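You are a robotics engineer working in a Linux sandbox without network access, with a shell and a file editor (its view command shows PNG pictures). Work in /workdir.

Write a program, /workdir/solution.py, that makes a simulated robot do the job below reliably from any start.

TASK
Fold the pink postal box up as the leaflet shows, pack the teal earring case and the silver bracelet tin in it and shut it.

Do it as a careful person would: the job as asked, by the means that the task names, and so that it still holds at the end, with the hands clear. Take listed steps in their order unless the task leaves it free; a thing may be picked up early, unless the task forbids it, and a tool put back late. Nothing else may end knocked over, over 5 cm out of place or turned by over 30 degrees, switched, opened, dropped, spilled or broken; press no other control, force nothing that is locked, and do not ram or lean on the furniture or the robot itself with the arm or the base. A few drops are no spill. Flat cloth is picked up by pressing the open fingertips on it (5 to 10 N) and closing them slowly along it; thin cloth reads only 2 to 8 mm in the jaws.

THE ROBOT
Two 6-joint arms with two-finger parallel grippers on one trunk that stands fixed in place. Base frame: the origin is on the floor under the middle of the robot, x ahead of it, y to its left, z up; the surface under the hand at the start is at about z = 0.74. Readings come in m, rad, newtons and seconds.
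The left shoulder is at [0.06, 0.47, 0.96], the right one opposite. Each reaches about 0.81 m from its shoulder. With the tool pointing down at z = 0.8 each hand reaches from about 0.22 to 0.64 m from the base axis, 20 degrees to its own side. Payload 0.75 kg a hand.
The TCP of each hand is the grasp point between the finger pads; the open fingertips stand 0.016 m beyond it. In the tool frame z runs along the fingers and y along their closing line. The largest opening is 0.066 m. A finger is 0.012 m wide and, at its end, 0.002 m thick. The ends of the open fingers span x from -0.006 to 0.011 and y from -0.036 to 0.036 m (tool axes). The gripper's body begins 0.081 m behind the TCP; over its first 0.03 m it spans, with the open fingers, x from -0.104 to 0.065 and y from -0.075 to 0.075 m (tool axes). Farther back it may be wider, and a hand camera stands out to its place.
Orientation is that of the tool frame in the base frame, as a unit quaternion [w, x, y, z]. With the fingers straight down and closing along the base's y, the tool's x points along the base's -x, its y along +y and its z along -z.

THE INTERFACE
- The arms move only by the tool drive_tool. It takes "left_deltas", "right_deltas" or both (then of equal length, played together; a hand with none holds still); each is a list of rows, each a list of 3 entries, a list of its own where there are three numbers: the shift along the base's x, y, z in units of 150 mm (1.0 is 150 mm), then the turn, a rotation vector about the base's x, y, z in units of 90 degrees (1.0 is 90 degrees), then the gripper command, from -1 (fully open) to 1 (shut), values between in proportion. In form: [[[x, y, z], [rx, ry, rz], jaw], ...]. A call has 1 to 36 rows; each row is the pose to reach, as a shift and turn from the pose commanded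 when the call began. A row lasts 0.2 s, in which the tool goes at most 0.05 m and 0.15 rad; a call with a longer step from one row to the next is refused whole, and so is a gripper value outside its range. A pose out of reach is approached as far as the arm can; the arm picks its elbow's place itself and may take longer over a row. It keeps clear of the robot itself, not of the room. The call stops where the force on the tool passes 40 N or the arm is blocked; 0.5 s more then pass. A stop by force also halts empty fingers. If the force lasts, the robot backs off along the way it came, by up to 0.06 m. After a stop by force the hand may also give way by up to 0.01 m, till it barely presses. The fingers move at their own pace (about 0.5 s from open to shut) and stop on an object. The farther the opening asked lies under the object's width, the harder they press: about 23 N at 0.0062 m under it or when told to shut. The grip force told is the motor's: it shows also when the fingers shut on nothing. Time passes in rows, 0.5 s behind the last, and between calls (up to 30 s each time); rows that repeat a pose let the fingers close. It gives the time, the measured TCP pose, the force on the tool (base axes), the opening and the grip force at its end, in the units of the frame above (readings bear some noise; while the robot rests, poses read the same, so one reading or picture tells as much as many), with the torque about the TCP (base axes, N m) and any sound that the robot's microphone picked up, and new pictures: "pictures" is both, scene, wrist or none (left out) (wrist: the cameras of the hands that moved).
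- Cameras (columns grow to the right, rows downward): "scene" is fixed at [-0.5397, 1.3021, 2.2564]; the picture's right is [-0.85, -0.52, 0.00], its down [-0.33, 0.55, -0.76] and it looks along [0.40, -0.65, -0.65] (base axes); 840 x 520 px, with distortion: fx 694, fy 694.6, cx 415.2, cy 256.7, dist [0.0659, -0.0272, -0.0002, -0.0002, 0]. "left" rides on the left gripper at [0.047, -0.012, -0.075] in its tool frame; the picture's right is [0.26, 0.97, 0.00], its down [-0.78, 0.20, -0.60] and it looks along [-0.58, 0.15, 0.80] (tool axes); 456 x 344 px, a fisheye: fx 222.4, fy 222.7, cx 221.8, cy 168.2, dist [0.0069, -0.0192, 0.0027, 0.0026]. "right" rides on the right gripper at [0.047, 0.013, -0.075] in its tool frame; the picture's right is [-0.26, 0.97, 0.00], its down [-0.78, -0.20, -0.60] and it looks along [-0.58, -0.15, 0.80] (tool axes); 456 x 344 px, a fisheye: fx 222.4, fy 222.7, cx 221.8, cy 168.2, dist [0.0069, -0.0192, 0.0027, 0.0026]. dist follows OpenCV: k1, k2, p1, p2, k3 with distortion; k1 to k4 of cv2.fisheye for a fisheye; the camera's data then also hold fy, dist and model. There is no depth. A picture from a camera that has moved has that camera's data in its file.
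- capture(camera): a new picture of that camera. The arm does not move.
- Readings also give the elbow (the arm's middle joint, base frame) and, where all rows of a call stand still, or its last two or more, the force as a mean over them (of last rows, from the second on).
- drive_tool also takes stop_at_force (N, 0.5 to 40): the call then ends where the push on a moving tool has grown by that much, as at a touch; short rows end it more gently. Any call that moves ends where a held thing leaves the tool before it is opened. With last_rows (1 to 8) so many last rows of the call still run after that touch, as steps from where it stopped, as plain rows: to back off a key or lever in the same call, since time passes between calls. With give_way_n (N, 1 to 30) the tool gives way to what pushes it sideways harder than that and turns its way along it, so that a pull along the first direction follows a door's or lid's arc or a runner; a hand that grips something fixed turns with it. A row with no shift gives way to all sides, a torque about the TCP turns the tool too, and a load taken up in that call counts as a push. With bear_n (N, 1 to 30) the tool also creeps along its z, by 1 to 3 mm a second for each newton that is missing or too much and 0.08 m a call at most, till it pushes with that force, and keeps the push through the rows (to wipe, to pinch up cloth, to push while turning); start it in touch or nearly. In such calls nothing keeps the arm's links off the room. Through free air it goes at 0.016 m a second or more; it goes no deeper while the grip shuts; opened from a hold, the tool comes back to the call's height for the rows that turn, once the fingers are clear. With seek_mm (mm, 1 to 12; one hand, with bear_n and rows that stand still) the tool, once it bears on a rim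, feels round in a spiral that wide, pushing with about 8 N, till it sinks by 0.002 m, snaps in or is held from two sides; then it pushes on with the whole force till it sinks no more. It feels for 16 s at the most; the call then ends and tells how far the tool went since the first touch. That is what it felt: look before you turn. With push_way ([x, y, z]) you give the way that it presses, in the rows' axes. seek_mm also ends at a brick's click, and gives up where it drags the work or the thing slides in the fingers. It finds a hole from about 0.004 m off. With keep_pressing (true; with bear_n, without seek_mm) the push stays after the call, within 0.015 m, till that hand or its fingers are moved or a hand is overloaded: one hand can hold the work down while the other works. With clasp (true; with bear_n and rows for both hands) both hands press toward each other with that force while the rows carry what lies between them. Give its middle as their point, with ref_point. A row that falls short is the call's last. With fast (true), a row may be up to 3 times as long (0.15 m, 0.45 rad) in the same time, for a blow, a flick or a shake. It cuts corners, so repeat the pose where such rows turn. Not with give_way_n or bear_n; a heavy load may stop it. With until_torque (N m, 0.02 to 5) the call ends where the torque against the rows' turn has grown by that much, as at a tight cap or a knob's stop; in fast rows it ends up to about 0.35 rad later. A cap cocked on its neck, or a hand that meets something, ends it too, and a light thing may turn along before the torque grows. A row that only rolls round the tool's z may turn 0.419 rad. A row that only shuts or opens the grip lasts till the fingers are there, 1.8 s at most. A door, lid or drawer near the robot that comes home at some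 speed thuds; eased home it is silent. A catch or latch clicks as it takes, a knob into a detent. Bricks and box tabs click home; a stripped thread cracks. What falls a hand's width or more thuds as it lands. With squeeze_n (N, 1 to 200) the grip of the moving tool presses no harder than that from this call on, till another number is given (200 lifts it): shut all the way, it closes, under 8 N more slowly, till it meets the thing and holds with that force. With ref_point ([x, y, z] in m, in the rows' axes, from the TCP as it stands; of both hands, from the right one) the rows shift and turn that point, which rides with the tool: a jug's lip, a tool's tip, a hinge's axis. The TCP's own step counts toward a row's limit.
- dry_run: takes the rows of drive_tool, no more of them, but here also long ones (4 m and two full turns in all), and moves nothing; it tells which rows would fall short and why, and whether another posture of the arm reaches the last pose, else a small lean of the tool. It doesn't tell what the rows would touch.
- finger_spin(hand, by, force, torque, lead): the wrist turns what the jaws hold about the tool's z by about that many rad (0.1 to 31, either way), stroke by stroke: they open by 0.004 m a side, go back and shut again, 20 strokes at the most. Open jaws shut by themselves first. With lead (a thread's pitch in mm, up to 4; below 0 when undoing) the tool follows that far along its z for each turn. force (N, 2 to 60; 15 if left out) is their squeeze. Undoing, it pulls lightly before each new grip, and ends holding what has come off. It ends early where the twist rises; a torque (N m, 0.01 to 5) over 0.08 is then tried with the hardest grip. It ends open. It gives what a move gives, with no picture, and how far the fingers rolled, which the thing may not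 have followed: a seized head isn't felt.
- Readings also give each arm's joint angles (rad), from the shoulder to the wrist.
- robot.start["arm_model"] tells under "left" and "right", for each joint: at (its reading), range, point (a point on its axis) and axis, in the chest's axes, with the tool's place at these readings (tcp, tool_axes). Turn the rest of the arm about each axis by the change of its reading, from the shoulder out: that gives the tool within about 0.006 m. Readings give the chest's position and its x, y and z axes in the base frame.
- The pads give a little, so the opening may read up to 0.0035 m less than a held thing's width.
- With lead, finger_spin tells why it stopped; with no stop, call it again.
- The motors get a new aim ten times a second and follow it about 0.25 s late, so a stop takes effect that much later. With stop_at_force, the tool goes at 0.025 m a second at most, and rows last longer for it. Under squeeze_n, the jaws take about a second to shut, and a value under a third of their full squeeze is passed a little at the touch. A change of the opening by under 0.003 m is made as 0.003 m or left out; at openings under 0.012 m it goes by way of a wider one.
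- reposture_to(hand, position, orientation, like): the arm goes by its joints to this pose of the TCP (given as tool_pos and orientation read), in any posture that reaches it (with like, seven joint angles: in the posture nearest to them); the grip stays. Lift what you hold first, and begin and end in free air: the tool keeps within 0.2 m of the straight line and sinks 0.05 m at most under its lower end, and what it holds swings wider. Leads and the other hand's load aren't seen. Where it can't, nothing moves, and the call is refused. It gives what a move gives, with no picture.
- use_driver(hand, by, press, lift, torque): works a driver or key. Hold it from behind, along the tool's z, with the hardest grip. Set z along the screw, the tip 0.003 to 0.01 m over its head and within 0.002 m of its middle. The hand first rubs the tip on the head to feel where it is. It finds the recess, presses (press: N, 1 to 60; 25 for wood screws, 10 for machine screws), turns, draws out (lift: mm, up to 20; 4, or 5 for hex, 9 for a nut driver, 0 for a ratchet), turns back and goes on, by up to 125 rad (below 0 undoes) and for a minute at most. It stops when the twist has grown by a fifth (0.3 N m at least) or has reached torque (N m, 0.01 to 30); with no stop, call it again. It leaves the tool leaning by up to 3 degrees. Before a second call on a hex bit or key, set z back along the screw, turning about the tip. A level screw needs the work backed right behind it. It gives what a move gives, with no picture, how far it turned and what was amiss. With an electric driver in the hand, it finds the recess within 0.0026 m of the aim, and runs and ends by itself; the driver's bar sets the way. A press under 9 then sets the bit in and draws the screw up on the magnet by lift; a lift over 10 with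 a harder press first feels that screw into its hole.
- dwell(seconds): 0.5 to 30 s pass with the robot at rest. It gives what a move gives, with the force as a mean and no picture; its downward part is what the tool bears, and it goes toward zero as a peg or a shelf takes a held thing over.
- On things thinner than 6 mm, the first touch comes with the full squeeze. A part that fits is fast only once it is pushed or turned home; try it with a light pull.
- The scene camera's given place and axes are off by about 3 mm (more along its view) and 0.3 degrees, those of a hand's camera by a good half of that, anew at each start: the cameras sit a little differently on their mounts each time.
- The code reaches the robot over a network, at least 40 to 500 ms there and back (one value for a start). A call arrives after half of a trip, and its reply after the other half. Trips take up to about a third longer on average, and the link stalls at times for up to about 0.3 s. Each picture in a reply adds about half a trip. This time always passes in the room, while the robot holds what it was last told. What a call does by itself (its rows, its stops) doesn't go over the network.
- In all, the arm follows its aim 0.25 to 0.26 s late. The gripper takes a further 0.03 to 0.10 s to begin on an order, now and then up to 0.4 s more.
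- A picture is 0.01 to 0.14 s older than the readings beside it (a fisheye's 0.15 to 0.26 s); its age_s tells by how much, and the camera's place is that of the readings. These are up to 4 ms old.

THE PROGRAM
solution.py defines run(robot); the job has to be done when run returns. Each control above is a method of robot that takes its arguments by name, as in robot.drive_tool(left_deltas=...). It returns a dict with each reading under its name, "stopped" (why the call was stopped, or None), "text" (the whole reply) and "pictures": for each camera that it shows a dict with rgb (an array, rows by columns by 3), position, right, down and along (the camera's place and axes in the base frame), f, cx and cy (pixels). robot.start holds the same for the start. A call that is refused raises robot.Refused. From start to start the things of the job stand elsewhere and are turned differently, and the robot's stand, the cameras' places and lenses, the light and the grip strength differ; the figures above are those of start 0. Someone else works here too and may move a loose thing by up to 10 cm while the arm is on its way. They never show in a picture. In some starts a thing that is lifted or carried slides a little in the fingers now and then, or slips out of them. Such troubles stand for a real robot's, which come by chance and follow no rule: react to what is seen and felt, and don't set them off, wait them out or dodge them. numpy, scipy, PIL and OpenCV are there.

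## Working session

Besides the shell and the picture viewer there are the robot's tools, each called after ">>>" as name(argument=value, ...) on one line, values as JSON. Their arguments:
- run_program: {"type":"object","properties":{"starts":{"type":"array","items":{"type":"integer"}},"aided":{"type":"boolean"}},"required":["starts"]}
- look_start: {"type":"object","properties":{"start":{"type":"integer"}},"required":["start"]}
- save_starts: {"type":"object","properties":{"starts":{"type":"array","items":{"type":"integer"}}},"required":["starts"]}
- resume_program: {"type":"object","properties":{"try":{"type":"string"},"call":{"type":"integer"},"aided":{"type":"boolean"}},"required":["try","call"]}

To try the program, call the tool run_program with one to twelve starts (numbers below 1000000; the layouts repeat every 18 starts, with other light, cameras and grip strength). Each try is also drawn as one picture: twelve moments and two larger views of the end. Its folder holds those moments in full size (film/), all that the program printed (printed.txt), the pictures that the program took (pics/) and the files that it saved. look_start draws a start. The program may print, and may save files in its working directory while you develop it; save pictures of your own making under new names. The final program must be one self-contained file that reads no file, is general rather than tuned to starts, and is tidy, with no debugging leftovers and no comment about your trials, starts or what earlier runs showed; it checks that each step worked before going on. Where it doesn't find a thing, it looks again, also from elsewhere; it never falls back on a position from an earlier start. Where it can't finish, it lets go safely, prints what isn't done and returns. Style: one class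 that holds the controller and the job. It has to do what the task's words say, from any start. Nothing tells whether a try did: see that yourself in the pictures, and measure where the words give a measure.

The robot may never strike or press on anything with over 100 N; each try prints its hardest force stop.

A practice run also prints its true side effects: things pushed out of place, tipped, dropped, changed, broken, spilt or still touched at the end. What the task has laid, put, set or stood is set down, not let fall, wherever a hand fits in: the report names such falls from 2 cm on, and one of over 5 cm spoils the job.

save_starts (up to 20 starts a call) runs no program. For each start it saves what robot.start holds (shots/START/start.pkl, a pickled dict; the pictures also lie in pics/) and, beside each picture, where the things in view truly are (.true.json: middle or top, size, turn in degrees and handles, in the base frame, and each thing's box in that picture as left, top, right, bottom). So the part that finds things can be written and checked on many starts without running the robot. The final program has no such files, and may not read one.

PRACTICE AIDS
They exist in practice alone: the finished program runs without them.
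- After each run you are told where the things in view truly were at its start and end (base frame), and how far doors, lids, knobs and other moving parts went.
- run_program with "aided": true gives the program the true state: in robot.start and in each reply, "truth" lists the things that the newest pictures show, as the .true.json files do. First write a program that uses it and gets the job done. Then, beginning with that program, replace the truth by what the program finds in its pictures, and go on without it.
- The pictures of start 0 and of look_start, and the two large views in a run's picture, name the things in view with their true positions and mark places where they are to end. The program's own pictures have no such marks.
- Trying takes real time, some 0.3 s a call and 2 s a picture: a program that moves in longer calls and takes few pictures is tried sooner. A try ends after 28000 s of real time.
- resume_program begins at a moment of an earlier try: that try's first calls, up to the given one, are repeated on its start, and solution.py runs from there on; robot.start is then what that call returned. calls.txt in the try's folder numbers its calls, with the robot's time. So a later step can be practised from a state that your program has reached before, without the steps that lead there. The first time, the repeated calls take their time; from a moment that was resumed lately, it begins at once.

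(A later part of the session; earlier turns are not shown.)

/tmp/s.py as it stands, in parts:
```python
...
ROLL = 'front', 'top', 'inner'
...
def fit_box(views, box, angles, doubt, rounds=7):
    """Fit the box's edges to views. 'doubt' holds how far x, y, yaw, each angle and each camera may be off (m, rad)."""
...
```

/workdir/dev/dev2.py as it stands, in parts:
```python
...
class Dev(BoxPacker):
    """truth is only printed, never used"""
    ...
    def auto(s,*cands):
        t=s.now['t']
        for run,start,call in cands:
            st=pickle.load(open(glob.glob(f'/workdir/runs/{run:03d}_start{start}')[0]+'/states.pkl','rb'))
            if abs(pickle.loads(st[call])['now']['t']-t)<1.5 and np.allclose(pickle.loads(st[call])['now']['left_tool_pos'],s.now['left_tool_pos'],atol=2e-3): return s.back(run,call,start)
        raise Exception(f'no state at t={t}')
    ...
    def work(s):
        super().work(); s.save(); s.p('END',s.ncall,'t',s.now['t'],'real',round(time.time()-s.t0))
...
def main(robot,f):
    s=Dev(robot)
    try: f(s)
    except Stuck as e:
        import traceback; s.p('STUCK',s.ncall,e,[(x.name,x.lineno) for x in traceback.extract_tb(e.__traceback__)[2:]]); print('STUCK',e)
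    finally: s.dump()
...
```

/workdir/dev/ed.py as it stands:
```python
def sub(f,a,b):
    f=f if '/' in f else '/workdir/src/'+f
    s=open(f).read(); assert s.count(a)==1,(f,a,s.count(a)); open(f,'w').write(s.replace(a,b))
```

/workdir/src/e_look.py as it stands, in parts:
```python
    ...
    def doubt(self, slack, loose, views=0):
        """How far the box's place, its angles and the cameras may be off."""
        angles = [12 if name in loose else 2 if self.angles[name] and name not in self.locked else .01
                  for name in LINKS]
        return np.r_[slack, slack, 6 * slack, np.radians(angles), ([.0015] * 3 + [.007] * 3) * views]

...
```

```bash
cd /workdir && cat src/e_look.py src/f_job.py src/z_run.py
```

```text
    # ---------------------------------------------------------------- seeing

    def camera(self, h, q, c=None):
        c = self.calib[h] if c is None else c
        return self.true_pose(h, q, c) @ self.mount[h] @ nudge(c[14:])

    def view(self, h):
        """What hand h's camera shows now, with the robot masked out."""
        pic = (self.now.get('pictures') or {}).get(h) or self.call('capture', camera=h)['pictures'][h]
        q, g = self.ik(h, camera_pose(pic) @ inv(self.mount[h])), OTHER[h]
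        view = View(pic, self.camera(h, q), h, q)
        finger = FINGER + EY * self.now[h + '_grip_width'] / 2
        fingers = [apply(self.true_pose(h, q), finger * [1, k, 1]) for k in (1, -1)]
        balls = list(zip(*self.balls(g, self.tool(g), self.now[g + '_grip_width'])))
        balls += [((PLATFORM[1][0] - x, y, np.mean(PLATFORM, 0)[2]), .025)
                  for x in (.025, .06, .1) for y in np.arange(-.6, .61, .025)]
        if self.load:
            balls.append((apply(self.tool(self.load.hand) @ inv(self.load.grip), EZ * ITEM_HEIGHT / 2), .032))
        view.hide_robot(fingers, *map(np.array, zip(*balls)))
        return view

    @staticmethod
    def match_box(views, angles, middle, span, yaws, cell):
        pieces = [apply(f, o) for f, o in zip(panel_frames(angles).values(), FINE_OUTLINES)]
        return match(views, [(lambda view: view.card, TABLE, pieces)], middle, span, yaws, cell, .03,
                     views[0].T[:3, 3] - [*middle, TABLE])

    def match_near(self, view, angles, span, turns):
        yaws = heading(self.box) + np.radians(np.linspace(-turns, turns, max(17, turns // 2)))
        return self.match_box([view], angles, self.box[:2, 3], span, yaws, .004)[0]

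    @staticmethod
    def match_leaflet(views):
        """The leaflet is known by its rows of pink drawings and its foot, whose middle is its place."""
        rows = ((.045, (-.1, .1), .07), (.135, (-.15, -.05, .05, .15), .055), (.215, (-.15, -.05, .05, .15), .055))
        layers = [(lambda view: view.card, TABLE + v * np.cos(LEAFLET_LEAN),
                   [oblong(u, v * np.sin(LEAFLET_LEAN), size, .035) for u in us]) for v, us, size in rows]
        layers.append((lambda view: -2 * view.wood, TABLE, [oblong(0, .03, LEAFLET[0], .06)]))
        return match(views, layers, (.55, 0), (.4, .65), np.radians(np.arange(-180, 0, 3)), .007, .025)

    @staticmethod
    def match_pad(views):
        layers = [(quality, TABLE + PAD[2], [oblong(0, 0, *PAD[:2])])
                  for quality in (lambda view: np.where(view.dark, 1, -view.wood), lambda view: view.teal)]
        return match(views, layers, (.55, 0), (.33, .65), np.radians(np.arange(0, 180, 4)), .005, .025)

    @staticmethod
    def match_desk(views):
        rim = [oblong(k * DESK[0], 0, .008, DESK[1]) for k in (-.5, .5)]
        rim += [oblong(0, k * DESK[1], DESK[0], .008) for k in (-.5, .5)]
        yaws = np.radians(np.arange(-60, 61))
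        return match(views, [(View.edginess, TABLE, rim)], (.6, 0), (.25, .45), yaws, .007, .025)

    def find_blank(self, views):
        """Sightings of the flat blank. Its colour leaves the yaw in doubt, so its edges decide among the guesses."""
        guesses = [self.match_box(views, self.angles, (.45, 0), (.3, .55), np.radians([yaw - 5, yaw, yaw + 5]), .008)
                   for yaw in range(0, 360, 15)]
        for box, _ in sorted(guesses, key=lambda guess: -guess[1])[:12]:
            self.box = box
            sightings = [sighting for view in views for sighting in self.sight(view, .006)]
            if len(sightings) > 2:
                return sightings
        return []

    def survey(self):
        """Find the blank, the leaflet and the pad, and learn the arms' errors from views of the blank."""
        self.sync({h: self.ik(h, raised(T, max(0, 1.08 - T[2, 3]))) for h in HANDS for T in [self.reading(h)]})
        views = []
        for gazes in (((.3, .22, 20, 28), (.28, .19, 0, 0), (.3, .42, -25, 20), (.3, .42, 0, 0)),
                      ((.36, .45, 40, 10), (.4, .3, -50, 0), (.22, .25, -10, -8), (.3, .42, -10, 35))):
            for x, y, yaw, tilt in gazes:
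                aims = {h: pose((x, -s * y, 1.1), turn(EZ, -s * yaw) @ turn(-EY, tilt) @ DOWN) for h, s in SIDE.items()}
                self.play({h: self.swing(h, [self.ik(h, T)], OPEN) for h, T in aims.items()}, pictures='wrist')
                views += [self.view(h) for h in HANDS]
            sightings = self.find_blank(views)
            if sightings and self.match_pad(views)[1] > .25 and self.match_leaflet(views)[1] > .25:
                break
        if not sightings:
            raise Stuck('the blank is not to be seen')
        self.calibrate(sightings)
        self.mark_out(views, .035)
        self.study()
        known = self.mark_out(views, .008)
        desk, contrast = self.match_desk(views + [view for view, *_ in self.sightings.pop()[1]])
        self.note('desk', desk[:2, 3].round(3), np.degrees(heading(desk)).round(), round(contrast, 2))
        if contrast > .05 and (np.abs(apply(inv(desk), known))[:, :2] < np.divide(DESK, 2) + .015).all():
            self.desk = ConvexHull(np.r_[known, apply(desk, oblong(0, 0, *np.subtract(DESK, .05)))][:, :2]).equations
            for k in (-1, 1):       # the desk may stand against a wall
                self.blocks['wall', k] = desk @ pose(k * (DESK[1] / 2 + 1.015) * EY), -np.ones(3), np.ones(3)
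        for view in views[-2:]:
            self.lens[view.hand], view.cover = view, view.hidden

    def mark_out(self, views, margin):
        """Note what the hands and the box must keep off. Returns points that must be on the desk."""
        for view in views:
            view.T = self.camera(view.hand, view.q)
        (self.pad, _), (leaflet, contrast) = self.match_pad(views), self.match_leaflet(views)
        self.note('marks', self.pad, _, leaflet, contrast)
        self.blocks['pad'] = self.pad, -np.r_[PAD[:2], 0] / 2 - margin / 2, np.r_[PAD[:2], .054] / 2 + margin / 2
        corners = [apply(self.box, oblong(0, 0, .19, .14)), apply(self.box, np.outer((-.13, .17), EY)),
                   apply(self.pad, oblong(0, 0, *PAD[:2]))]
        if contrast > .2:
            half = LEAFLET[0] / 2
            self.blocks['leaflet'] = leaflet @ pose(R=rot(-EX * LEAFLET_LEAN)), \
                np.array([-half, 0, 0]) - margin, np.array([half, .17, LEAFLET[1]]) + margin
            corners.append(apply(leaflet, oblong(0, .05, 2 * half, .1)))
        self.desk = ConvexHull(np.concatenate(corners)[:, :2]).equations
        return np.concatenate(corners)

    def viewpoints(self, target, distances):
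        """Hand poses (box frame) whose camera has the target in the clear part of its picture."""
        around = range(0, 360, 30)
        tilt, azimuth, roll, distance = np.array(list(product((5, 20, 35, 50), around, around, distances))).T
        R = turn(EZ, azimuth) @ turn(EY, tilt) @ DOWN @ turn(EZ, roll)
        T = pose(target - R @ unit([-.35, 0, 1]) * distance[:, None], R)
        widths = OPEN * np.array([1, 1, .55, .1])       # the narrow ones keep card from between the fingers
        task = self.task(np.stack([T] + [raised(T, -.03)] * 3, 1), np.zeros(len(T)), widths, [{}] * 4, 0)
        return task._replace(paths=task.paths[:, :2], widths=widths[:2])

    def study(self):
        """Calibrate on close views of the flat blank from postures that differ much; it must lie still meanwhile."""
        for _ in range(3):
            sightings, spots = [], self.viewpoints(np.array([0, .03, 0]), (.13, .16, .2))
            for h in HANDS:
                self.park(OTHER[h])
                i, cost = self.ranked(h, self.box, spots)
                poses = self.box @ spots.paths[i[cost < cost[0] + 1], 0]
                q, chosen = self.ik(h, poses) * [2, 2, 2, 1, 1, .5], [0]
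                for _ in range(6):
                    chosen.append(np.linalg.norm(q[:, None] - q[chosen], axis=2).min(1).argmax())
                for k in sorted(chosen, key=lambda k: q[k, 5]):
                    self.travel(h, poses[k], OPEN, pictures='wrist')
                    sightings += self.sight(self.view(h), .004)
            if sightings:
                view, seen, _ = max(sightings[:4], key=lambda sighting: np.linalg.det(sighting[2]))
                self.travel(view.hand, self.true_pose(view.hand, view.q), OPEN, pictures='wrist')
                again = self.sight(self.view(view.hand), .004)
                shift = [gap(v.T @ inv(s), view.T @ inv(seen))[:2] for v, s, _ in again]
                self.note('still', shift, [s[0].hand[0] for s in sightings])
                if again and np.linalg.norm(shift) < .005:
                    return self.calibrate(sightings)
            for h in HANDS:
                self.park(h)
            self.box = self.match_box([self.view(h) for h in HANDS], self.angles, self.box[:2, 3], .15,
                                      heading(self.box) + np.radians(np.arange(-45, 46, 3)), .006)[0]
        raise Stuck('the blank cannot be measured')

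    def sight(self, view, off):
        """Where the flat blank shows a view's camera to have stood (box frame), and the weight of that."""
        doubt = np.r_[[1e-5] * (len(NAMES) + 2), [off] * 3, [6 * off] * 3]
        guesses = self.box, self.match_near(view, self.angles, .05, 9)
        fit = max((fit_box([view], box, self.angles, doubt) for box in guesses), key=SCORE)
        self.note('sight', view, fit)
        if fit.share < .6 or fit.count < 40:
            return []
        seen = inv(fit.box) @ fit.cameras[0]
        floor = np.array([.0007] * 3 + [.002] * 3) * max(1, seen[2, 3] / .25) ** 2
        spread = np.linalg.inv(fit.info[-6:, -6:] - .99 * np.diag(doubt[-6:] ** -2)) + np.diag(floor ** 2)
        return [(view, seen, np.linalg.inv(np.linalg.cholesky(spread)))]

    def calibrate(self, sightings):
        """Fit the errors of both arms, and the blank's place, to the sightings of this and of earlier places."""
        self.sightings.append((self.box, sightings))
        scale = np.r_[CALIB_DOUBT, CALIB_DOUBT, [.05, .05, .2] * len(self.sightings)]

        def unpack(x):
            steps = (x * scale)[40:].reshape(-1, 3)
            boxes = [slid(box, step) for (box, _), step in zip(self.sightings, steps)]
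            return dict(zip(HANDS, (x * scale)[:40].reshape(2, 20))), boxes

        def errors(x):
            calib, boxes = unpack(x)
            return np.concatenate([x] + [weight @ gap(self.camera(view.hand, view.q, calib[view.hand]), box @ seen)
                                         for box, (_, group) in zip(boxes, self.sightings)
                                         for view, seen, weight in group])

        fit = least_squares(errors, np.zeros(len(scale)), loss='soft_l1', f_scale=2, max_nfev=12)
        self.calib, boxes = unpack(fit.x)
        self.box = boxes[-1]
        self.note('calib', fit.fun[len(scale):])

    def doubt(self, slack, loose, views=0):
        """How far the box's place, its angles and the cameras may be off."""
        angles = [12 if name in loose else 2 if self.angles[name] and name not in self.locked else .01
                  for name in LINKS]
        return np.r_[slack, slack, 6 * slack, np.radians(angles), ([.0015] * 3 + [.007] * 3) * views]

    @staticmethod
    def try_angles(views, best, name, low, high, doubt):
        for guess in np.linspace(low, high, int((high - low) / 20) + 2):
            if abs(guess - best.angles[name]) > 12:
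                best = max(best, fit_box(views, best.box, {**best.angles, name: guess}, doubt), key=SCORE)
        return best

    def estimate(self, views, box, angles, slack, wary=False):
        """The box's pose and angles that fit the views best. Loose creases are tried over their whole range;
        so are, if wary, those that move a panel whose edges do not show where they should, and the locked wall."""
        doubt = self.doubt(slack, self.loose, len(views))
        best = fit_box(views, box, angles, doubt)
        for name, (low, high) in self.loose.items():
            best = self.try_angles(views, best, name, low, high, doubt)
        for name in LINKS if wary and best.share > .5 else ():
            moved = [panel for panel in best.misfits if name in lineage(panel)]
            if moved and name not in self.locked:
                doubt = self.doubt(slack, [name, *moved, *self.loose], len(views))
                fit = self.try_angles(views, best, name, -30 * ('ear' in name), 100, doubt)
                self.note('wary', name, np.round(fit.score - best.score), round(fit.angles[name]))
                best = fit if fit.score > best.score + 12 else best
        for sprung in SPRUNG if wary and self.locked else ():
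            fit = fit_box(views, best.box, {**best.angles, **sprung}, self.doubt(slack, [*ROLL, *self.loose], len(views)))
            best = fit if fit.score > best.score + 40 and fit.share > .65 and fit.angles['front'] < 70 else best
        rolled = best.angles['top'] + best.angles['inner']       # two creases too close to be told apart
        best.angles.update(top=rolled / 2, inner=rolled / 2)
        return best

    def look(self, h, slack=.004):
        """Take the box's pose as hand h sees it; that cancels what is left of the arm's error."""
        view = self.view(h)
        fit = self.estimate([view], self.box, self.angles, slack)
        self.note('look', [view], fit)
        if fit.share < .55:
            other = self.estimate([view], self.match_near(view, self.angles, .13, 40), self.angles, .01)
            self.note('other', round(other.share, 2), np.round(other.score - fit.score), gap(other.box, self.box)[:2].round(3))
            better = other.share > fit.share + .15 and other.score > fit.score + 25
            missing = fit.share < .25 and fit.count > 40 * fit.share and len(self.mishaps[h]) < 2
            if missing or better and np.linalg.norm(gap(other.box, self.box)) > .015:
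                raise Stuck('the box is not where it was')
        if fit.share > .3:
            self.box = view.T @ inv(fit.cameras[0]) @ fit.box
            self.angles.update({name: fit.angles[name] for name in self.loose})

    def overlook(self, distances, hands):
        """Two views from where the box's place and its loose creases show best; from different sides if by one hand."""
        frames, known = box_frames(self.box, self.angles), np.diag(self.doubt(.002, self.loose) ** -2.)
        middles = {name: apply(f, o.mean(0)) for name, f, o in zip(NAMES, frames, FINE_OUTLINES)}
        target, views = np.mean([middles[name] for name in ['floor', *self.loose]], 0), []
        spots = self.viewpoints(apply(inv(self.box), target), distances)
        for h in hands:
            self.let_go(h)
        order = sorted(hands, key=lambda h: self.tool(h)[2, 3])
        for h in order[0], order[-1]:
            i, cost = (a[:500:8] for a in self.ranked(h, self.box, spots))
            poses, infos = self.box @ spots.paths[i, 0], []
            if h == order[-1]:
                approaches = np.stack([poses, raised(poses, .1)], 1)
                cost = cost + 4 * self.crowding(h, approaches, OPEN, OTHER[h], self.tool(OTHER[h])[None], OPEN)[:, 0]
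            for view in views:
                alike = unit((poses @ self.mount[h])[:, :3, 3] - target) @ unit(view.T[:3, 3] - target)
                cost = cost + (np.maximum(0, alike - .6) / .25) ** 2
            for T in poses:
                *_, ends, J, _ = self.lens[h].slopes(frames, T @ self.mount[h])
                infos.append(known + (J.T * np.where(ends, .1, .03)) @ J)
            k = np.argmax(np.linalg.slogdet(infos)[1] - 3 * cost - .4 * np.abs(self.ik(h, poses) - self.aim[h]).max(1))
            self.travel(h, poses[k], OPEN)
            known = infos[k]
            if len(hands) == 1:
                views.append(self.view(h))
        return views or [self.view(h) for h in hands]

    def inspect(self, slack=.008, hands=HANDS):
        """Measure the box's place and angles afresh; look again from farther off where it does not show as thought."""
        for distances, span, turns in (((.16, .21), .13, 40), ((.26, .31), .13, 40), ((.2, .36), .2, 180)):
            views = self.overlook(distances, hands)
            fit = self.estimate(views, self.box, self.angles, slack, True)
            if fit.share < .7:
                fit = max([fit] + [self.estimate(views, self.match_near(view, angles, span, turns), angles, .01, True)
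                                   for view in views for angles in (self.angles, self.former)], key=SCORE)
            self.note('inspect', views, fit)
            if fit.share > .4:
                self.box, self.angles = fit.box, {name: a if abs(a) > 2.5 else 0. for name, a in fit.angles.items()}
            if self.locked and self.angles['front'] < 70:
                self.locked, self.clicks = {}, 0
                raise Stuck('the front wall has sprung open')
            if fit.share > .6:
                self.loose = {}
                return
        raise Stuck('the box cannot be made out')

    # ---------------------------------------------------------------- the job

    def stand(self):
        """Take the poses that the hands have come to as their commands."""
        with suppress(Stuck):
            self.sync({h: self.ik(h, self.reading(h)) for h in HANDS})

    def back_off(self, h):
        """Draw a hand back along its fingers or, where that has no room, another way."""
        T, g, width = self.tool(h), OTHER[h], min(self.now[h + '_grip_width'] * 1.5 + .012, OPEN)
        shifts = [.08 * EZ, *(.05 * CIRCLE[::3] + .06 * EZ), *(.06 * CIRCLE[::3])]
        paths = pose([(.01 * EZ - .04 * T[:3, 2], .06 * (EZ - T[:3, 2]))] + [(d / 3, d) for d in shifts]) @ T
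        P, r = self.balls(h, paths, width)
        card = card_clearance(apply(inv(self.box), P), r, self.angles)
        crowding = self.crowding(h, paths.reshape(-1, 1, 4, 4), width, g, self.tool(g)[None], self.width[g])
        cost = (np.maximum(0, .015 - self.room_clearance(P, r)) / .01) ** 2 + (np.maximum(0, -card) / .02) ** 2 \
            + crowding.reshape(-1, 2) / 2 + np.minimum(self.posture_cost(self.ik(h, paths)) / 5, 3)
        cost = cost.sum(1) + np.repeat([0, .5, 1, 2], [1, 1, 8, 8])
        for i in np.argsort(cost)[:3]:
            self.note('off', h, i, cost.round(1))
            with suppress(Stuck):
                return self.follow(h, [(U, width, np.zeros(3)) for U in (T, T, *paths[i])])
            self.stand()

    def recover(self):
        """After a stop: draw both hands back from the card and from each other, and make their commands known again."""
        self.stand()
        with suppress(Stuck):
            for h in filter(self.held.get, HANDS):
                self.move(h, self.tool(h), push=-12 * EZ)
        for h in sorted(HANDS, key=lambda h: (self.held[h], -self.tool(h)[2, 3])):
            self.held[h] = False
            if self.load and self.load.hand == h:
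                self.put_back()
            else:
                self.back_off(h)
        self.sync(dict(self.aim))

    def attempt(self, what, action):
        """Whether an action ran to its end; if not, the hands are free again."""
        try:
            action()
            return True
        except Stuck as trouble:
            print(f'{what}: {trouble}')
        for h in HANDS:
            self.mishaps[h].append(inv(self.box) @ self.tool(h))
        for _ in range(3):
            try:
                self.recover()
                return False
            except Stuck as trouble:
                print(f'drawing back: {trouble}')
        raise Stuck('the hands do not come free')

    def achieve(self, what, done, action, tries=5):
        """Do a step, and do it again until it is seen to have worked. False if the front wall comes open meanwhile."""
        self.mishaps, locked = {h: [] for h in HANDS}, self.locked
        for _ in range(tries):
            if done():
                return True
            self.note('step', what)
            self.former = dict(self.angles)
            self.attempt(what, action)
            if not any(self.attempt('looking at the box', self.inspect) for _ in range(3)):
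                raise Stuck('the box cannot be made out')
            if locked and not self.locked:
                return False
        if not done():
            raise Stuck(f'{what} did not work')
        return True

    def steps(self):
        """The leaflet's steps: what is to be done, the test of it, and the action."""
        def reaches(least, *names):
            return lambda: self.bent(*names) >= least

        far = sorted(((1, '+'), (-1, '-')), key=lambda side: -side[0] * self.box[0, 0])
        for k, mark in far:
            spots = [(-k * x, y, 0) for x in (5, 30, 55) for y in (-40, -20, 0, 20, 40)]
            yield 'raising a side', reaches(84.5, 'side' + mark), \
                partial(self.fold_flap, 'side' + mark, (-40, -20, 0, 20, 40), spots, 89, 153)
        for _, mark in far[::-1]:
            for ear, least, goal, first in (('back ear', 82, 90, 163), ('front ear', 78, 85, 155)):
                yield 'turning an ear in', reaches(least, ear + mark), partial(self.fold_ear, ear + mark, goal, first)
        lifted, rolled = (reaches(least, *ROLL) for least in (11, 255))
        yield 'lifting the inner wall', lifted, self.lift_inner
        yield 'locking the inner wall', lambda: bool(self.locked), \
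            lambda: self.pinch_front() if rolled() else self.roll_front() if lifted() else self.lift_inner()
        wings = []
        for k, mark in far:
            spots = [(-k * x, y, 0) for x in (-10, 20, 50) for y in (140, 160, 180, 200, 220)]
            wings.append(('raising a wing', reaches(91, 'wing' + mark),
                          partial(self.fold_flap, 'wing' + mark, [20 * k], spots, 97, 167)))
        yield from wings
        spots = [(x, y, 0) for x in (-30, 0, 30) for y in (135, 150, 165)]
        yield 'raising the flap', reaches(42, 'flap'), \
            partial(self.fold_flap, 'flap', (-30, -15, 0, 15, 30), spots, 52, 104, 68)
        yield from wings       # a wing that has been brushed outward would land on the side wall
        yield 'raising the back wall', reaches(15, 'back'), self.raise_back
        for name in ITEMS:
            yield 'packing the ' + name, partial(self.packed.__contains__, name), partial(self.pack, name)
        tucked, home = (reaches(least, 'back', 'lid') for least in (160, 176))
        yield 'shutting the lid', home, lambda: self.press_lid() if tucked() else self.shut()

    def work(self):
        undone = [('finding the blank',), ('folding, packing and shutting the box',)]
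        try:
            if not any(self.attempt('finding the blank', self.survey) for _ in range(3)):
                raise Stuck('the blank is not found')
            for _ in range(4):
                undone = list(self.steps())
                while undone and self.achieve(*undone[0]):
                    del undone[0]
                if not undone:
                    break
            else:
                raise Stuck('the front wall does not stay locked')
            print('The box is folded, packed and shut.')
        except Stuck as trouble:
            print(f'Given up: {trouble}. Not done:', ', '.join(step[0] for step in undone))
        for clear in [self.recover] * bool(undone) + [partial(self.park, h) for h in HANDS]:
            try:
                clear()
            except Stuck as trouble:
                print(f'drawing back: {trouble}')


def run(robot):
    BoxPacker(robot).work()
```

```bash
cd /workdir && cat > /tmp/x.py <<'EOF'
from ed import sub
sub('e_look.py', """            fit = fit_box(views, best.box, {**best.angles, **sprung}, self.doubt(slack, [*ROLL, *self.loose], len(views)))
""", """            doubt = self.doubt(slack, [*ROLL, *self.loose], len(views))
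            fit = fit_box(views, best.box, {**best.angles, **sprung}, doubt)
""")
EOF
PYTHONPATH=dev python3 /tmp/x.py; cat dev/ed.py; sed -n 208,216p src/e_look.py; python3 dev/assemble.py /tmp/s.py; python3 dev/unused.py /tmp/s.py; awk 'length>120' /tmp/s.py; mkdir -p bak/15 && cp src/* bak/15/; cat solution.py; cat dev/dev_solution.py; sed -n 1,200p dev/dev2.py
```

```text
def sub(f,a,b):
    f=f if '/' in f else '/workdir/src/'+f
    s=open(f).read(); assert s.count(a)==1,(f,a,s.count(a)); open(f,'w').write(s.replace(a,b))
                self.note('wary', name, np.round(fit.score - best.score), round(fit.angles[name]))
                best = fit if fit.score > best.score + 12 else best
        for sprung in SPRUNG if wary and self.locked else ():
            doubt = self.doubt(slack, [*ROLL, *self.loose], len(views))
            fit = fit_box(views, best.box, {**best.angles, **sprung}, doubt)
            best = fit if fit.score > best.score + 40 and fit.share > .65 and fit.angles['front'] < 70 else best
        rolled = best.angles['top'] + best.angles['inner']       # two creases too close to be told apart
        best.angles.update(top=rolled / 2, inner=rolled / 2)
        return best
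1901 lines
unused method __init__
unused method __init__
unused method __init__
unused global run
import numpy as np
from scipy.spatial.transform import Rotation
def run(robot):
    q=robot.start['left_orientation']; z=Rotation.from_quat([*q[1:],q[0]]).as_matrix()[:,2]
    up=np.array([0,0,1.])
    for i,d in enumerate([-.012*up]+[-.007*z]*4+[.02*up]*2):
        r=robot.drive_tool(left_deltas=[[list(d/.15*k),[0,0,0],1.] for k in (.3,.6,1,1,1)],pictures='scene')
        r2=robot.capture(camera='left')
        T={t['name'].replace('pink postal box','').strip():t for t in r['truth']+r2['truth']}
        print(i,np.round(r['left_tool_pos'],3),np.round(r['left_contact_force']),np.round(r['right_tool_pos'],3),np.round(r['right_contact_force']),T.get('',{}).get('centre'),T.get('',{}).get('tilt'),T.get('wall top',{}).get('now'))
import sys; sys.path.insert(0,'/workdir/dev')
from dev2 import *
def job(s):
    s.quiet=True; s.work()
def run(robot): main(robot,job)
import sys, pickle, os, glob, time, copy
SRC=''.join(open(f).read() for f in sorted(glob.glob('/workdir/src/[a-y]_*.py')))
_p=f'/tmp/_all_{os.getpid()}.py'; open(_p,'w').write(SRC)
exec(compile(SRC,_p,'exec'))
sys.path.insert(0,'/workdir/dev')
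np.set_printoptions(suppress=True,precision=3,linewidth=200)
TN={'back wall':'back','front wall':'front','left side':'side-','right side':'side+','wall top':'top','inner wall':'inner','left back ear':'back ear-','right back ear':'back ear+','left front ear':'front ear-','right front ear':'front ear+','lid':'lid','lid flap':'flap','left lid wing':'wing-','right lid wing':'wing+'}
AB={'back ear-':'eB-','back ear+':'eB+','front ear-':'eF-','front ear+':'eF+','side-':'s-','side+':'s+','wing-':'w-','wing+':'w+'}
def flat_pose(x,y,yaw): return pose((x,y,TABLE),rot(EZ*yaw))
def fmt(v,n=0): return ','.join(f'{x:.{n}f}' for x in v)
class Dev(BoxPacker):
    """truth is only printed, never used"""
    quiet=True; tpose=None; stepno=0
    def __init__(s,robot):
        s.log=[('start',{},robot.start,None)]; s.ncall=0; s.states={}; s.fits=[]; s.shown={}; s.t0=time.time()
        if robot.start.get('t',1)==0: super().__init__(robot)
        else: s.robot=robot; s.now=robot.start
        s.T={}; s.tang={}; s.upd(robot.start); s.out=open('detail.txt','w')
    def p(s,*a): print(*a,file=s.out,flush=True)
    def upd(s,r):
        if r.get('truth'):
            s.seen={}
            for t in r['truth']:
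                n=t['name'].replace('pink postal box','').strip(); s.T[n]=t
                if n in TN: s.tang[TN[n]]=t['now']; s.seen[TN[n]]=t
            if len(s.seen)>=3: s.tpose=s.fitbox()
    def titems(s):
        return {k:pose(np.array(s.T[n]['centre'])-EZ*.009,turn(EZ,s.T[n]['yaw'])) for k,n in (('case','teal earring case'),('tin','silver bracelet tin'))}
    def fitbox(s):
        F=panel_frames(s.tang); A=np.array([F[n][:3,3] for n in s.seen]); B=np.array([t['pivot'] for t in s.seen.values()])
        a,b=A.mean(0),B.mean(0); A=A-a; B=B-b
        yaw=np.arctan2((A[:,0]*B[:,1]-A[:,1]*B[:,0]).sum(),(A[:,:2]*B[:,:2]).sum())
        p=b-rot(EZ*yaw)@a
        return flat_pose(p[0],p[1],yaw)
    def call(s,name,**k):
        r=super().call(name,**k); s.ncall+=1; s.upd(r)
        for l in r.get('text','').split('\n'):
            if l and "stops so far" not in l and not l.startswith(('left_','right_','chest','t:','left joints','right joints')) and name!='capture': s.p('   >>',s.ncall,l[:150])
        s.log.append((name,{},{k:v for k,v in r.items() if k not in('pictures','truth')},dict(cmd=dict(s.cmd),tool={h:s.tool(h) for h in HANDS},box=s.box,tpose=s.tpose,tang=dict(s.tang),angles=dict(s.angles),n=s.ncall)))
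        return r
    def save(s):
        s.states[s.ncall]=pickle.dumps({k:v for k,v in s.__dict__.items() if k not in('robot','log','states','sightings','lens','out','fits','t0')})
    def back(s,run,call,start=None):
        f=glob.glob(f'/workdir/runs/{run:03d}_start'+('*' if start is None else str(start)))[0]
        st=pickle.load(open(f+'/states.pkl','rb')); s.__dict__.update(pickle.loads(st[call])); s.now={k:v for k,v in s.now.items() if k!='pictures'}
        s.lens={h:s.unpack(v) for h,v in st['lens'].items()}; s.sightings=[]; s.__dict__.setdefault('packed',{}); s.__dict__.setdefault('barred',[]); s.bounds=np.maximum(s.limits[:, 0] + .02, [-9, -9, BEND + .3, -9, .15, -9]), s.limits[:, 1] - .02; s.__dict__.setdefault('mishaps',{h:[] for h in HANDS}); s.__dict__.setdefault('former',dict(s.angles)); s.__dict__.setdefault('locked',{n:89.6 for n in LINKS if n.startswith(('front','top','inner','side')) and s.clicks>1}); s.angles.update(s.locked)
        for v in s.lens.values(): v.cover=v.hidden
    def auto(s,*cands):
        t=s.now['t']
        for run,start,call in cands:
            st=pickle.load(open(glob.glob(f'/workdir/runs/{run:03d}_start{start}')[0]+'/states.pkl','rb'))
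            if abs(pickle.loads(st[call])['now']['t']-t)<1.5 and np.allclose(pickle.loads(st[call])['now']['left_tool_pos'],s.now['left_tool_pos'],atol=2e-3): return s.back(run,call,start)
        raise Exception(f'no state at t={t}')
    @staticmethod
    def pack_view(v): return (v.pic,v.T,v.hand,v.q,v.hidden)
    @staticmethod
    def unpack(p):
        v=View(*p[:4]); v.hidden=p[4]; v.cover|=v.hidden; return v
    def dump(s):
        for e in s.log[1:]: e[2].pop('pictures',None); e[2].pop('truth',None)
        s.states['lens']={h:s.pack_view(v) for h,v in s.lens.items()}
        pickle.dump((s.log,s.mount),open('log.pkl','wb')); pickle.dump(s.states,open('states.pkl','wb')); pickle.dump(s.fits,open('fits.pkl','wb'))
    def perr(s,B):
        if s.tpose is None: return ''
        d=gap(inv(s.tpose)@B,np.eye(4)); return f'{fmt(d[:3]*1e3)},{np.degrees(d[5]):.1f}'
    def note(s,what,*a):
        n=f'#{s.ncall}'
        if what=='step': s.save(); s.p(f'== {a[0]} {n} t={s.now["t"]:.0f} real={time.time()-s.t0:.0f}')
        elif what=='plan': s.p(f'plan {a[0].hand} {a[0].cost:.1f} at {fmt(s.box[:2,3],2)},{np.degrees(heading(s.box))%360:.0f}')
        elif what=='stroke': s.p(f'  stroke {fmt(a[0])} hold {fmt(apply(a[1],EZ*TIP)[:2]*1e3)} z {fmt(a[1][:3,2],1)}')
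        elif what=='slide': s.p(f'slide {n} {a[0].hand} {a[0].cost:.1f} by {fmt(a[1][:2],2)},{np.degrees(a[1][2]):.0f}')
        elif what=='route':
            if a[0]>1.5: s.p(f'  route {n} cost {a[0]:.1f} lack {fmt(a[1]*1e3)}')
        elif what=='sight': s.p(f'  sight {a[0].hand[0]} {a[1].share:.2f} {a[1].count}'); s.fits.append(dict(what=what,n=s.ncall,views=[s.pack_view(a[0])],fit=a[1]._asdict(),tpose=s.tpose,tang=dict(s.tang)))
        elif what=='still': s.p('still',np.array(a[0])*1e3,''.join(a[1]))
        elif what=='calib': s.p(f'calib {n} rms {np.sqrt(np.mean(a[0]**2)):.2f} box {s.perr(s.box)}',*[h[0]+' '+fmt(np.degrees(s.calib[h][:6]),1) for h in HANDS])
        elif what=='marks': s.p(f'pad {fmt(a[0][:2,3],3)} {a[1]:.2f} leaflet {fmt(a[2][:2,3],3)},{np.degrees(heading(a[2])):.0f} {a[3]:.2f}')
        elif what in('look','inspect'):
            V,f=a; B=V[0].T@inv(f.cameras[0])@f.box if what=='look' else f.box
            ang=' '.join(f'{AB.get(k,k)}={v:.0f}'+(f'({s.tang[k]:.0f})' if k in s.tang else '')+('!' if abs(v-s.tang.get(k,v))>4 else '') for k,v in f.angles.items() if k in s.loose or what=='inspect' and abs(v-s.tang.get(k,v))>2.5)
            s.p(f'  {what} {n} {V[0].hand[0] if what=="look" else ""} sh {f.share:.2f} n {f.count} err {s.perr(B)} {ang}')
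            s.fits.append(dict(what=what,n=s.ncall,views=[s.pack_view(v) for v in V],fit=f._asdict(),tpose=s.tpose,tang=dict(s.tang),box=s.box,angles=dict(s.angles),loose=dict(s.loose)))
        elif what=='locate':
            t=s.T.get({'earring case':'teal earring case','bracelet tin':'silver bracelet tin'}[a[0]])
            s.p(f'  locate {n} {a[0][-4:]} {a[3]:.2f} at {fmt(a[2][:2,3],3)}',f"err {fmt((a[2][:2,3]-t['centre'][:2])*1e3)},{(np.degrees(heading(a[2]))-t['yaw']+45)%90-45:.0f}" if t else '')
            s.fits.append(dict(what=what,n=s.ncall,name=a[0],views=[s.pack_view(a[1])],T=a[2],contrast=a[3],truth=t))
        else: s.p(what,n,*a)
    def recover(s):
        import traceback; s.p('RECOVER',s.ncall,sys.exc_info()[1],[x.name for x in traceback.extract_tb(sys.exc_info()[2])[1:]]); super().recover()
    def show(s,label,h=None,y=0,cam=None):
        if s.quiet is True or s.quiet and label not in s.quiet or s.tpose is None: return
        for c in (cam or h or 'scene').split(): s.call('capture',camera=c)
        b=s.T.get('',{})
        txt=f"    {label:6s}#{s.ncall} box {s.perr(s.box)}"+(f" t{b['tilt']}" if b.get('tilt') else '')+' '+' '.join(f'{AB.get(k,k)}={v:.0f}' for k,v in s.tang.items() if abs(v-s.shown.get(k,0))>.8)
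        s.shown.update({k:v for k,v in s.tang.items() if abs(v-s.shown.get(k,0))>.8})
        if h:
            T=inv(s.tpose)@s.tool(h); x=(4.5-5.5*np.tanh(8*T[2,0]))*MM
            txt+=f" | {h[0]} {fmt(apply(T,[x,y,TIP])*1000,1)} F {fmt(s.box[:3,:3].T@s.now[h+'_contact_force'])} w{s.now[h+'_grip_width']*1000:.0f}"
        s.p(txt)
    def work(s):
        super().work(); s.save(); s.p('END',s.ncall,'t',s.now['t'],'real',round(time.time()-s.t0))
    def go(s,first=0,last=99,tries=5):
        for k,step in enumerate(s.steps()):
            if first<=k<=last: s.stepno=k; s.achieve(*step,tries=tries)
        s.save(); s.p('END',s.ncall,'t',s.now['t'],'real',round(time.time()-s.t0))
def main(robot,f):
    s=Dev(robot)
    try: f(s)
    except Stuck as e:
        import traceback; s.p('STUCK',s.ncall,e,[(x.name,x.lineno) for x in traceback.extract_tb(e.__traceback__)[2:]]); print('STUCK',e)
    finally: s.dump()
_back=Dev.back
def _b(s,*a):
    _back(s,*a); s.blocks.setdefault('pad',(s.pad,np.r_[-.054,-.094,-.02],np.r_[.054,.094,-.005]))
Dev.back=_b
def _b2(s,run,call,start=None):
    _b(s,run,call,start)
    import re
    d=glob.glob(f'/workdir/runs/{run:03d}_start'+('*' if start is None else str(start)))[0]
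    line=([l for l in open(d+'/detail.txt') if l.startswith('desk')] or [''])[-1]
    if line and ('wall',1) not in s.blocks:
        v=[float(x) for x in re.findall(r'-?\d+\.?\d*',line.split(' ',2)[2])]; desk=flat_pose(v[0],v[1],np.radians(v[2]))
        for k in (-1,1): s.blocks['wall',k]=desk@pose(k*(DESK[1]/2+1.015)*EY),-np.ones(3),np.ones(3)
Dev.back=_b2
```

```bash
cd /workdir && grep -n "^==" runs/113_start206/detail.txt | tail -20; cat > solution.py <<'EOF'
import sys; sys.path.insert(0,'/workdir/dev')
from dev2 import *
def job(s):
    s.auto((113,206,434)); s.quiet=True; s.survey=lambda:None; s.work()
def run(robot): main(robot,job)
EOF
python3 -c "import solution"
```

```text
30:== raising a side #25 t=116 real=67
47:== raising a side #64 t=225 real=140
61:== turning an ear in #102 t=330 real=246
67:== turning an ear in #126 t=401 real=289
76:== turning an ear in #161 t=504 real=349
85:== turning an ear in #195 t=601 real=429
91:== lifting the inner wall #217 t=668 real=471
102:== locking the inner wall #247 t=764 real=542
117:== raising a wing #310 t=956 real=758
137:== raising a wing #360 t=1142 real=987
150:== raising the flap #396 t=1256 real=1073
163:== raising the back wall #434 t=1368 real=1153
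174:== packing the earring case #467 t=1469 real=1213
188:== packing the bracelet tin #508 t=1588 real=1262
198:== shutting the lid #531 t=1653 real=1288
218:== shutting the lid #563 t=1732 real=1341
232:== shutting the lid #594 t=1820 real=1384
255:== shutting the lid #629 t=1912 real=1435
277:== shutting the lid #675 t=2047 real=1519
```

>>> resume_program(try="113_start206", call=434, aided=true)

```text
start 206: the program crashed; ended at 1368 s after 0 calls; force stops 0; side effects: none; picture: runs/116_start206/film.png
truly, at the start (base frame, m): pink postal box middle [0.449, 0.04, 0.741], turned -170.0 degrees; teal earring case middle [0.365, -0.303, 0.757], turned -132.0 degrees; pink postal box inside top [0.45, 0.038, 0.743], turned -170.0 degrees; silver bracelet tin middle [0.426, -0.37, 0.757], turned -138.0 degrees; grey order pad middle [0.395, -0.337, 0.744], turned -138.0 degrees; pink postal box right side middle [0.335, 0.02, 0.741], turned to -0.0 degrees (shut 90.0, open 0.0); pink postal box right front ear middle [0.321, 0.106, 0.741], turned to -0.0 degrees (shut 90.0, open 0.0); pink postal box lid flap middle [0.493, -0.214, 0.741], turned to -0.0 degrees (shut 90.0, open 0.0); pink postal box front wall middle [0.434, 0.129, 0.741], turned to -0.0 degrees (shut 90.0, open 0.0); pink postal box right back ear middle [0.35, -0.066, 0.741], turned to 0.0 degrees (shut 90.0, open 0.0); pink postal box wall top middle [0.428, 0.161, 0.741], turned to -0.0 degrees (shut 90.0, open 0.0); pink postal box right lid wing middle [0.378, -0.154, 0.741], turned to 0.0 degrees (shut 90.0, open 0.0); pink postal box inner wall middle [0.423, 0.192, 0.741], turned to -0.0 degrees (shut 90.0, open 0.0); pink postal box back wall middle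 [0.465, -0.05, 0.741], turned to -0.0 degrees (shut 90.0, open 0.0); pink postal box lid middle [0.479, -0.134, 0.741], turned to -0.0 degrees (shut 90.0, open 0.0); pink postal box left side middle [0.563, 0.059, 0.741], turned to -0.0 degrees (shut 90.0, open 0.0)
truly, at the end (base frame, m): pink postal box middle [0.516, -0.073, 0.742], turned 17.0 degrees; teal earring case middle [0.365, -0.303, 0.757], turned -132.0 degrees; pink postal box inside top [0.516, -0.072, 0.743], turned 17.0 degrees; silver bracelet tin middle [0.426, -0.37, 0.757], turned -138.0 degrees; pink postal box right lid wing middle [0.541, 0.122, 0.762], turned to 95.3 degrees (shut 90.0, open 0.0); pink postal box lid flap middle [0.445, 0.161, 0.763], turned to 60.4 degrees (shut 90.0, open 0.0); pink postal box left back ear middle [0.444, -0.034, 0.771], turned to 88.4 degrees (shut 90.0, open 0.0); pink postal box left lid wing middle [0.388, 0.075, 0.762], turned to 97.1 degrees (shut 90.0, open 0.0); pink postal box lid middle [0.465, 0.095, 0.742], turned to 0.0 degrees (shut 90.0, open 0.0); pink postal box left side middle [0.433, -0.099, 0.771], turned to 88.8 degrees (shut 90.0, open 0.0); pink postal box back wall middle [0.49, 0.014, 0.742], turned to -0.1 degrees (shut 90.0, open 0.0); pink postal box right back ear middle [0.554, 0.001, 0.771], turned to 86.7 degrees (shut 90.0, open 0.0); pink postal box left front ear middle [0.478, -0.147, 0.771], turned to 88.2 degrees (shut 90.0, open 0.0); pink postal box inner wall middle [0.537, -0.139, 0.801], turned to 70.4 degrees (shut 90.0, open 0.0); pink postal box right side middle [0.6, -0.048, 0.771], turned to 88.7 degrees (shut 90.0, open 0.0); pink postal box front wall middle [0.54, -0.149, 0.764], turned to 51.5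 degrees (shut 90.0, open 0.0)
truly, parts that move: pink postal box right side turns from 90 (shut) to 0 (open) degrees: -0 at the start, -0 to 88.8 on the way, 88.7 at the end; pink postal box right front ear turns from 90 (shut) to 0 (open) degrees: -0 at the start, -0 to 89.7 on the way, 88.3 at the end; pink postal box lid flap turns from 90 (shut) to 0 (open) degrees: -0 at the start, -0 to 106.1 on the way, 60.4 at the end; pink postal box front wall turns from 90 (shut) to 0 (open) degrees: -0 at the start, -0 to 90.1 on the way, 51.5 at the end; pink postal box right back ear turns from 90 (shut) to 0 (open) degrees: 0 at the start, 0 to 86.9 on the way, 86.7 at the end; pink postal box wall top turns from 90 (shut) to 0 (open) degrees: -0 at the start, -0 to 80.1 on the way, 69.5 at the end; pink postal box right lid wing turns from 90 (shut) to 0 (open) degrees: 0 at the start, 0 to 166.1 on the way, 95.3 at the end; pink postal box inner wall turns from 90 (shut) to 0 (open) degrees: -0 at the start, -0 to 108.9 on the way, 70.4 at the end
Traceback (most recent call last):
  File "solution.py", line 5, in run
    def run(robot): main(robot,job)
                    ~~~~^^^^^^^^^^^
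  File "/workdir/dev/dev2.py", line 108, in main
    try: f(s)
         ~^^^
  File "solution.py", line 4, in job
    s.auto((113,206,434)); s.quiet=True; s.survey=lambda:None; s.work()
                                                               ~~~~~~^^
  File "/workdir/dev/dev2.py", line 101, in work
    super().work(); s.save(); s.p('END',s.ncall,'t',s.now['t'],'real',round(time.time()-s.t0))
    ~~~~~~~~~~~~^^
  File "/tmp/_all_19309.py", line 1925, in work
    while undone and self.achieve(*undone[0]):
                     ~~~~~~~~~~~~^^^^^^^^^^^^
  File "/tmp/_all_19309.py", line 1874, in achieve
    self.note('step', what)
    ~~~~~~~~~^^^^^^^^^^^^^^
  File "/workdir/dev/dev2.py", line 68, in note
    if what=='step': s.save(); s.p(f'== {a[0]} {n} t={s.now["t"]:.0f} real={time.time()-s.t0:.0f}')
                     ~~~~~~^^
  File "/workdir/dev/dev2.py", line 42, in save
    s.states[s.ncall]=pickle.dumps({k:v for k,v in s.__dict__.items() if k not in('robot','log','states','sightings','lens','out','fits','t0')})
                      ~~~~~~~~~~~~^^^^^^^^^^^^^^^^^^^^^^^^^^^^^^^^^^^^^^^^^^^^^^^^^^^^^^^^^^^^^^^^^^^^^^^^^^^^^^^^^^^^^^^^^^^^^^^^^^^^^^^^^^^^^^
AttributeError: Can't get local object 'job.<locals>.<lambda>'
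```

```bash
cd /workdir && cat > solution.py <<'EOF'
import sys; sys.path.insert(0,'/workdir/dev')
from dev2 import *
Dev.survey=lambda s:None
def job(s):
    s.auto((113,206,434)); s.quiet=True; s.work()
def run(robot): main(robot,job)
EOF
python3 -c "import solution"
```

```text
(no output)
```

>>> resume_program(try="113_start206", call=434, aided=true)

```text
start 206: the program ran to its end; ended at 1905 s after 191 calls; force stops 0; side effects: none; picture: runs/117_start206/film.png
truly, at the start (base frame, m): pink postal box middle [0.449, 0.04, 0.741], turned -170.0 degrees; teal earring case middle [0.365, -0.303, 0.757], turned -132.0 degrees; pink postal box inside top [0.45, 0.038, 0.743], turned -170.0 degrees; silver bracelet tin middle [0.426, -0.37, 0.757], turned -138.0 degrees; grey order pad middle [0.395, -0.337, 0.744], turned -138.0 degrees; pink postal box right side middle [0.335, 0.02, 0.741], turned to -0.0 degrees (shut 90.0, open 0.0); pink postal box right front ear middle [0.321, 0.106, 0.741], turned to -0.0 degrees (shut 90.0, open 0.0); pink postal box lid flap middle [0.493, -0.214, 0.741], turned to -0.0 degrees (shut 90.0, open 0.0); pink postal box front wall middle [0.434, 0.129, 0.741], turned to -0.0 degrees (shut 90.0, open 0.0); pink postal box right back ear middle [0.35, -0.066, 0.741], turned to 0.0 degrees (shut 90.0, open 0.0); pink postal box wall top middle [0.428, 0.161, 0.741], turned to -0.0 degrees (shut 90.0, open 0.0); pink postal box right lid wing middle [0.378, -0.154, 0.741], turned to 0.0 degrees (shut 90.0, open 0.0); pink postal box inner wall middle [0.423, 0.192, 0.741], turned to -0.0 degrees (shut 90.0, open 0.0); pink postal box back wall middle [0.465, -0.05, 0.741], turned to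 -0.0 degrees (shut 90.0, open 0.0); pink postal box lid middle [0.479, -0.134, 0.741], turned to -0.0 degrees (shut 90.0, open 0.0); pink postal box left side middle [0.563, 0.059, 0.741], turned to -0.0 degrees (shut 90.0, open 0.0)
truly, at the end (base frame, m): pink postal box inside top [0.352, 0.02, 0.743], turned -29.0 degrees; grey order pad middle [0.395, -0.337, 0.744], turned -138.0 degrees; pink postal box left back ear middle [0.328, 0.097, 0.771], turned to 89.5 degrees (shut 90.0, open 0.0)
truly, parts that move: pink postal box right side turns from 90 (shut) to 0 (open) degrees: -0 at the start, -0 to 89.8 on the way, 89.8 at the end; pink postal box right front ear turns from 90 (shut) to 0 (open) degrees: -0 at the start, -0 to 90 on the way, 89.6 at the end; pink postal box lid flap turns from 90 (shut) to 0 (open) degrees: -0 at the start, -0 to 108.9 on the way, 84.7 at the end; pink postal box front wall turns from 90 (shut) to 0 (open) degrees: -0 at the start, -0 to 90.4 on the way, 89.5 at the end; pink postal box right back ear turns from 90 (shut) to 0 (open) degrees: 0 at the start, 0 to 90.1 on the way, 89.5 at the end; pink postal box wall top turns from 90 (shut) to 0 (open) degrees: -0 at the start, -0 to 87.4 on the way, 84.7 at the end; pink postal box right lid wing turns from 90 (shut) to 0 (open) degrees: 0 at the start, 0 to 95.3 on the way, 94.5 at the end; pink postal box inner wall turns from 90 (shut) to 0 (open) degrees: -0 at the start, -0 to 112.8 on the way, 94.5 at the end
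raising the back wall: the front wall has sprung open
The box is folded, packed and shut.
```

```bash
cd /workdir && cut -c1-170 runs/117_start206/detail.txt | grep -v "^   >>" | head -80
```

```text
== raising the back wall #434 t=1368 real=0
slide #434 right 0.1 by -0.14,0.15,0
  look #436 r sh 0.36 n 71 err -4,-8,-0,-1.1 
other #436 0.0 68.0 [ 0.078 -0.047]
  inspect #446  sh 0.33 n 211 err 1,-49,0,-1.1 front=90(17)! top=90(37)! inner=90(56)! eF+=90(85)! eF-=90(84)!
  inspect #450  sh 0.83 n 646 err 2,-3,0,-0.7 top=46(37)! inner=46(56)! eF+=90(85)! eF-=90(84)!
RECOVER 450 None []
off #452 right 0 [0.  0.5 1.  4.  4.  1.3 2.2 1.  1.  1.  2.  2.4 2.9 2.  6.3 2.  2.  2. ]
off #453 left 0 [0.2 0.5 1.  1.  1.  1.  1.  1.  1.  1.  2.  2.  2.  2.  2.  2.  2.  2. ]
  inspect #460  sh 0.87 n 776 err 1,-5,0,-0.6 top=47(37)! inner=47(56)! eF+=87(85) eF-=87(84)
== locking the inner wall #460 t=1450 real=49
slide #460 left 0.0 by -0.00,-0.12,-48
  look #462 l sh 0.76 n 144 err -0,-5,0,-0.6 
  inspect #470  sh 0.85 n 673 err 4,-4,0,-0.4 top=46(37)! inner=46(56)!
plan right 3.9 at 0.35,0.01,328
  stroke 15,0,30,-1 hold 0,34 z 0.1,-0.6,-0.8
  look #472 l sh 0.83 n 140 err 3,-3,-0,-0.8 
  look #475 r sh 0.83 n 142 err 3,-2,-1,-0.8 
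  stroke 1 hold -72,-60 z -0.0,-0.2,-1.0
  look #492 l sh 0.88 n 79 err 2,-5,-0,-0.7 
press #506 True 2
  inspect #514  sh 0.86 n 541 err 2,-3,0,-0.8 top=90(86) inner=90(93)
== raising the back wall #514 t=1624 real=138
plan left 0.2 at 0.36,0.02,330
  stroke 20,0,12,1 hold 30,-10 z -0.2,0.1,-1.0
  look #515 r sh 0.91 n 169 err 3,-4,-0,-0.8 
  look #520 l sh 0.91 n 155 err 2,-4,-1,-0.7 
  inspect #530  sh 0.82 n 578 err 3,-3,0,-0.9 top=90(86) inner=90(93) back=31(31) lid=1(0) flap=55(55)
== packing the earring case #530 t=1664 real=160
  locate #532 case 0.67 at 0.361,-0.307 err -4,-4,0
  locate #532  tin 0.92 at 0.420,-0.375 err -6,-5,-42
plan right 0.0 at 0.36,0.01,330
pack #532 right -10 -10 0 0.015571026241850881
  locate #534 case 0.74 at 0.360,-0.307 err -5,-4,0
  look #540 r sh 0.61 n 84 err 1,-2,-0,-0.8 
  locate #548 case 0.68 at 0.331,0.032 err 1,-4,-1
  look #548 r sh 0.90 n 250 err 2,-5,0,-0.8 
  inspect #552  sh 0.80 n 716 err 2,-4,0,-0.5 top=90(86) inner=90(93)
== packing the bracelet tin #552 t=1725 real=184
  locate #553  tin 0.89 at 0.421,-0.375 err -5,-5,-42
plan right 0.0 at 0.35,0.01,330
pack #553 right -20 -20 0 0.002464866220481601
  locate #555  tin 0.93 at 0.420,-0.375 err -6,-5,-42
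  look #564 r sh 0.92 n 72 err 2,-5,0,-0.7 
  locate #572  tin 0.83 at 0.385,0.006 err 1,-3,3
  look #572 r sh 0.83 n 280 err 3,-3,0,-0.9 
  inspect #576  sh 0.84 n 658 err 2,-3,0,-0.8 top=90(86) inner=90(93)
== shutting the lid #576 t=1787 real=211
plan left 0.5 at 0.35,0.02,330
shut #576 left [0. 0. 0. 1.] [ 0.  0. 30. -1.]
  look #577 r sh 0.73 n 236 err 2,-3,2,-0.8 
lack #582 r-1,-1,1 l-0,1,-0
lack #583 r0,2,1 l-1,2,-1
lack #584 r0,-1,-2 l2,-2,3
lack #585 r1,3,3 l-2,-2,-1
lack #586 r1,0,1 l1,-4,3
lack #587 r0,0,1 l-2,-1,0
lack #588 r0,0,1 l1,-0,1
lack #589 r-0,-1,-1 l-1,1,-1
  inspect #595  sh 0.82 n 259 err 3,-1,0,-1.1 top=90(85)! inner=90(94)! back=91(90) lid=50(50) flap=55(55)
lack #599 r-1,-0,1
lack #600 r-1,-1,-0
lack #601 r0,0,-1
lack #602 l0,2,-0 r-0,-2,-0
lack #603 l0,-1,1 r2,-0,-1
lack #604 l1,-1,3 r1,-1,1
lack #605 l-0,-1,-0 r0,0,-0
lack #606 l-1,-2,0 r0,0,-0
  inspect #611  sh 0.80 n 354 err 3,-2,0,-0.8 top=90(85)! inner=90(94)! back=87(86) lid=76(76) flap=99(96)
lag #614 72 -2 -3,-3,0
lag #615 64 -4 -1,-2,1
lag #616 59 -3 -3,-2,2
lag #617 53 2 -4,-3,6
wary #623 back ear+ 0.0 88
wary #623 back ear- 0.0 88
  inspect #623  sh 0.82 n 281 err 3,-4,0,-0.5 top=90(85)! inner=90(94)! back=87(88) lid=90(95)! flap=80(85)!
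END 625 t 1905.0 real 280
```

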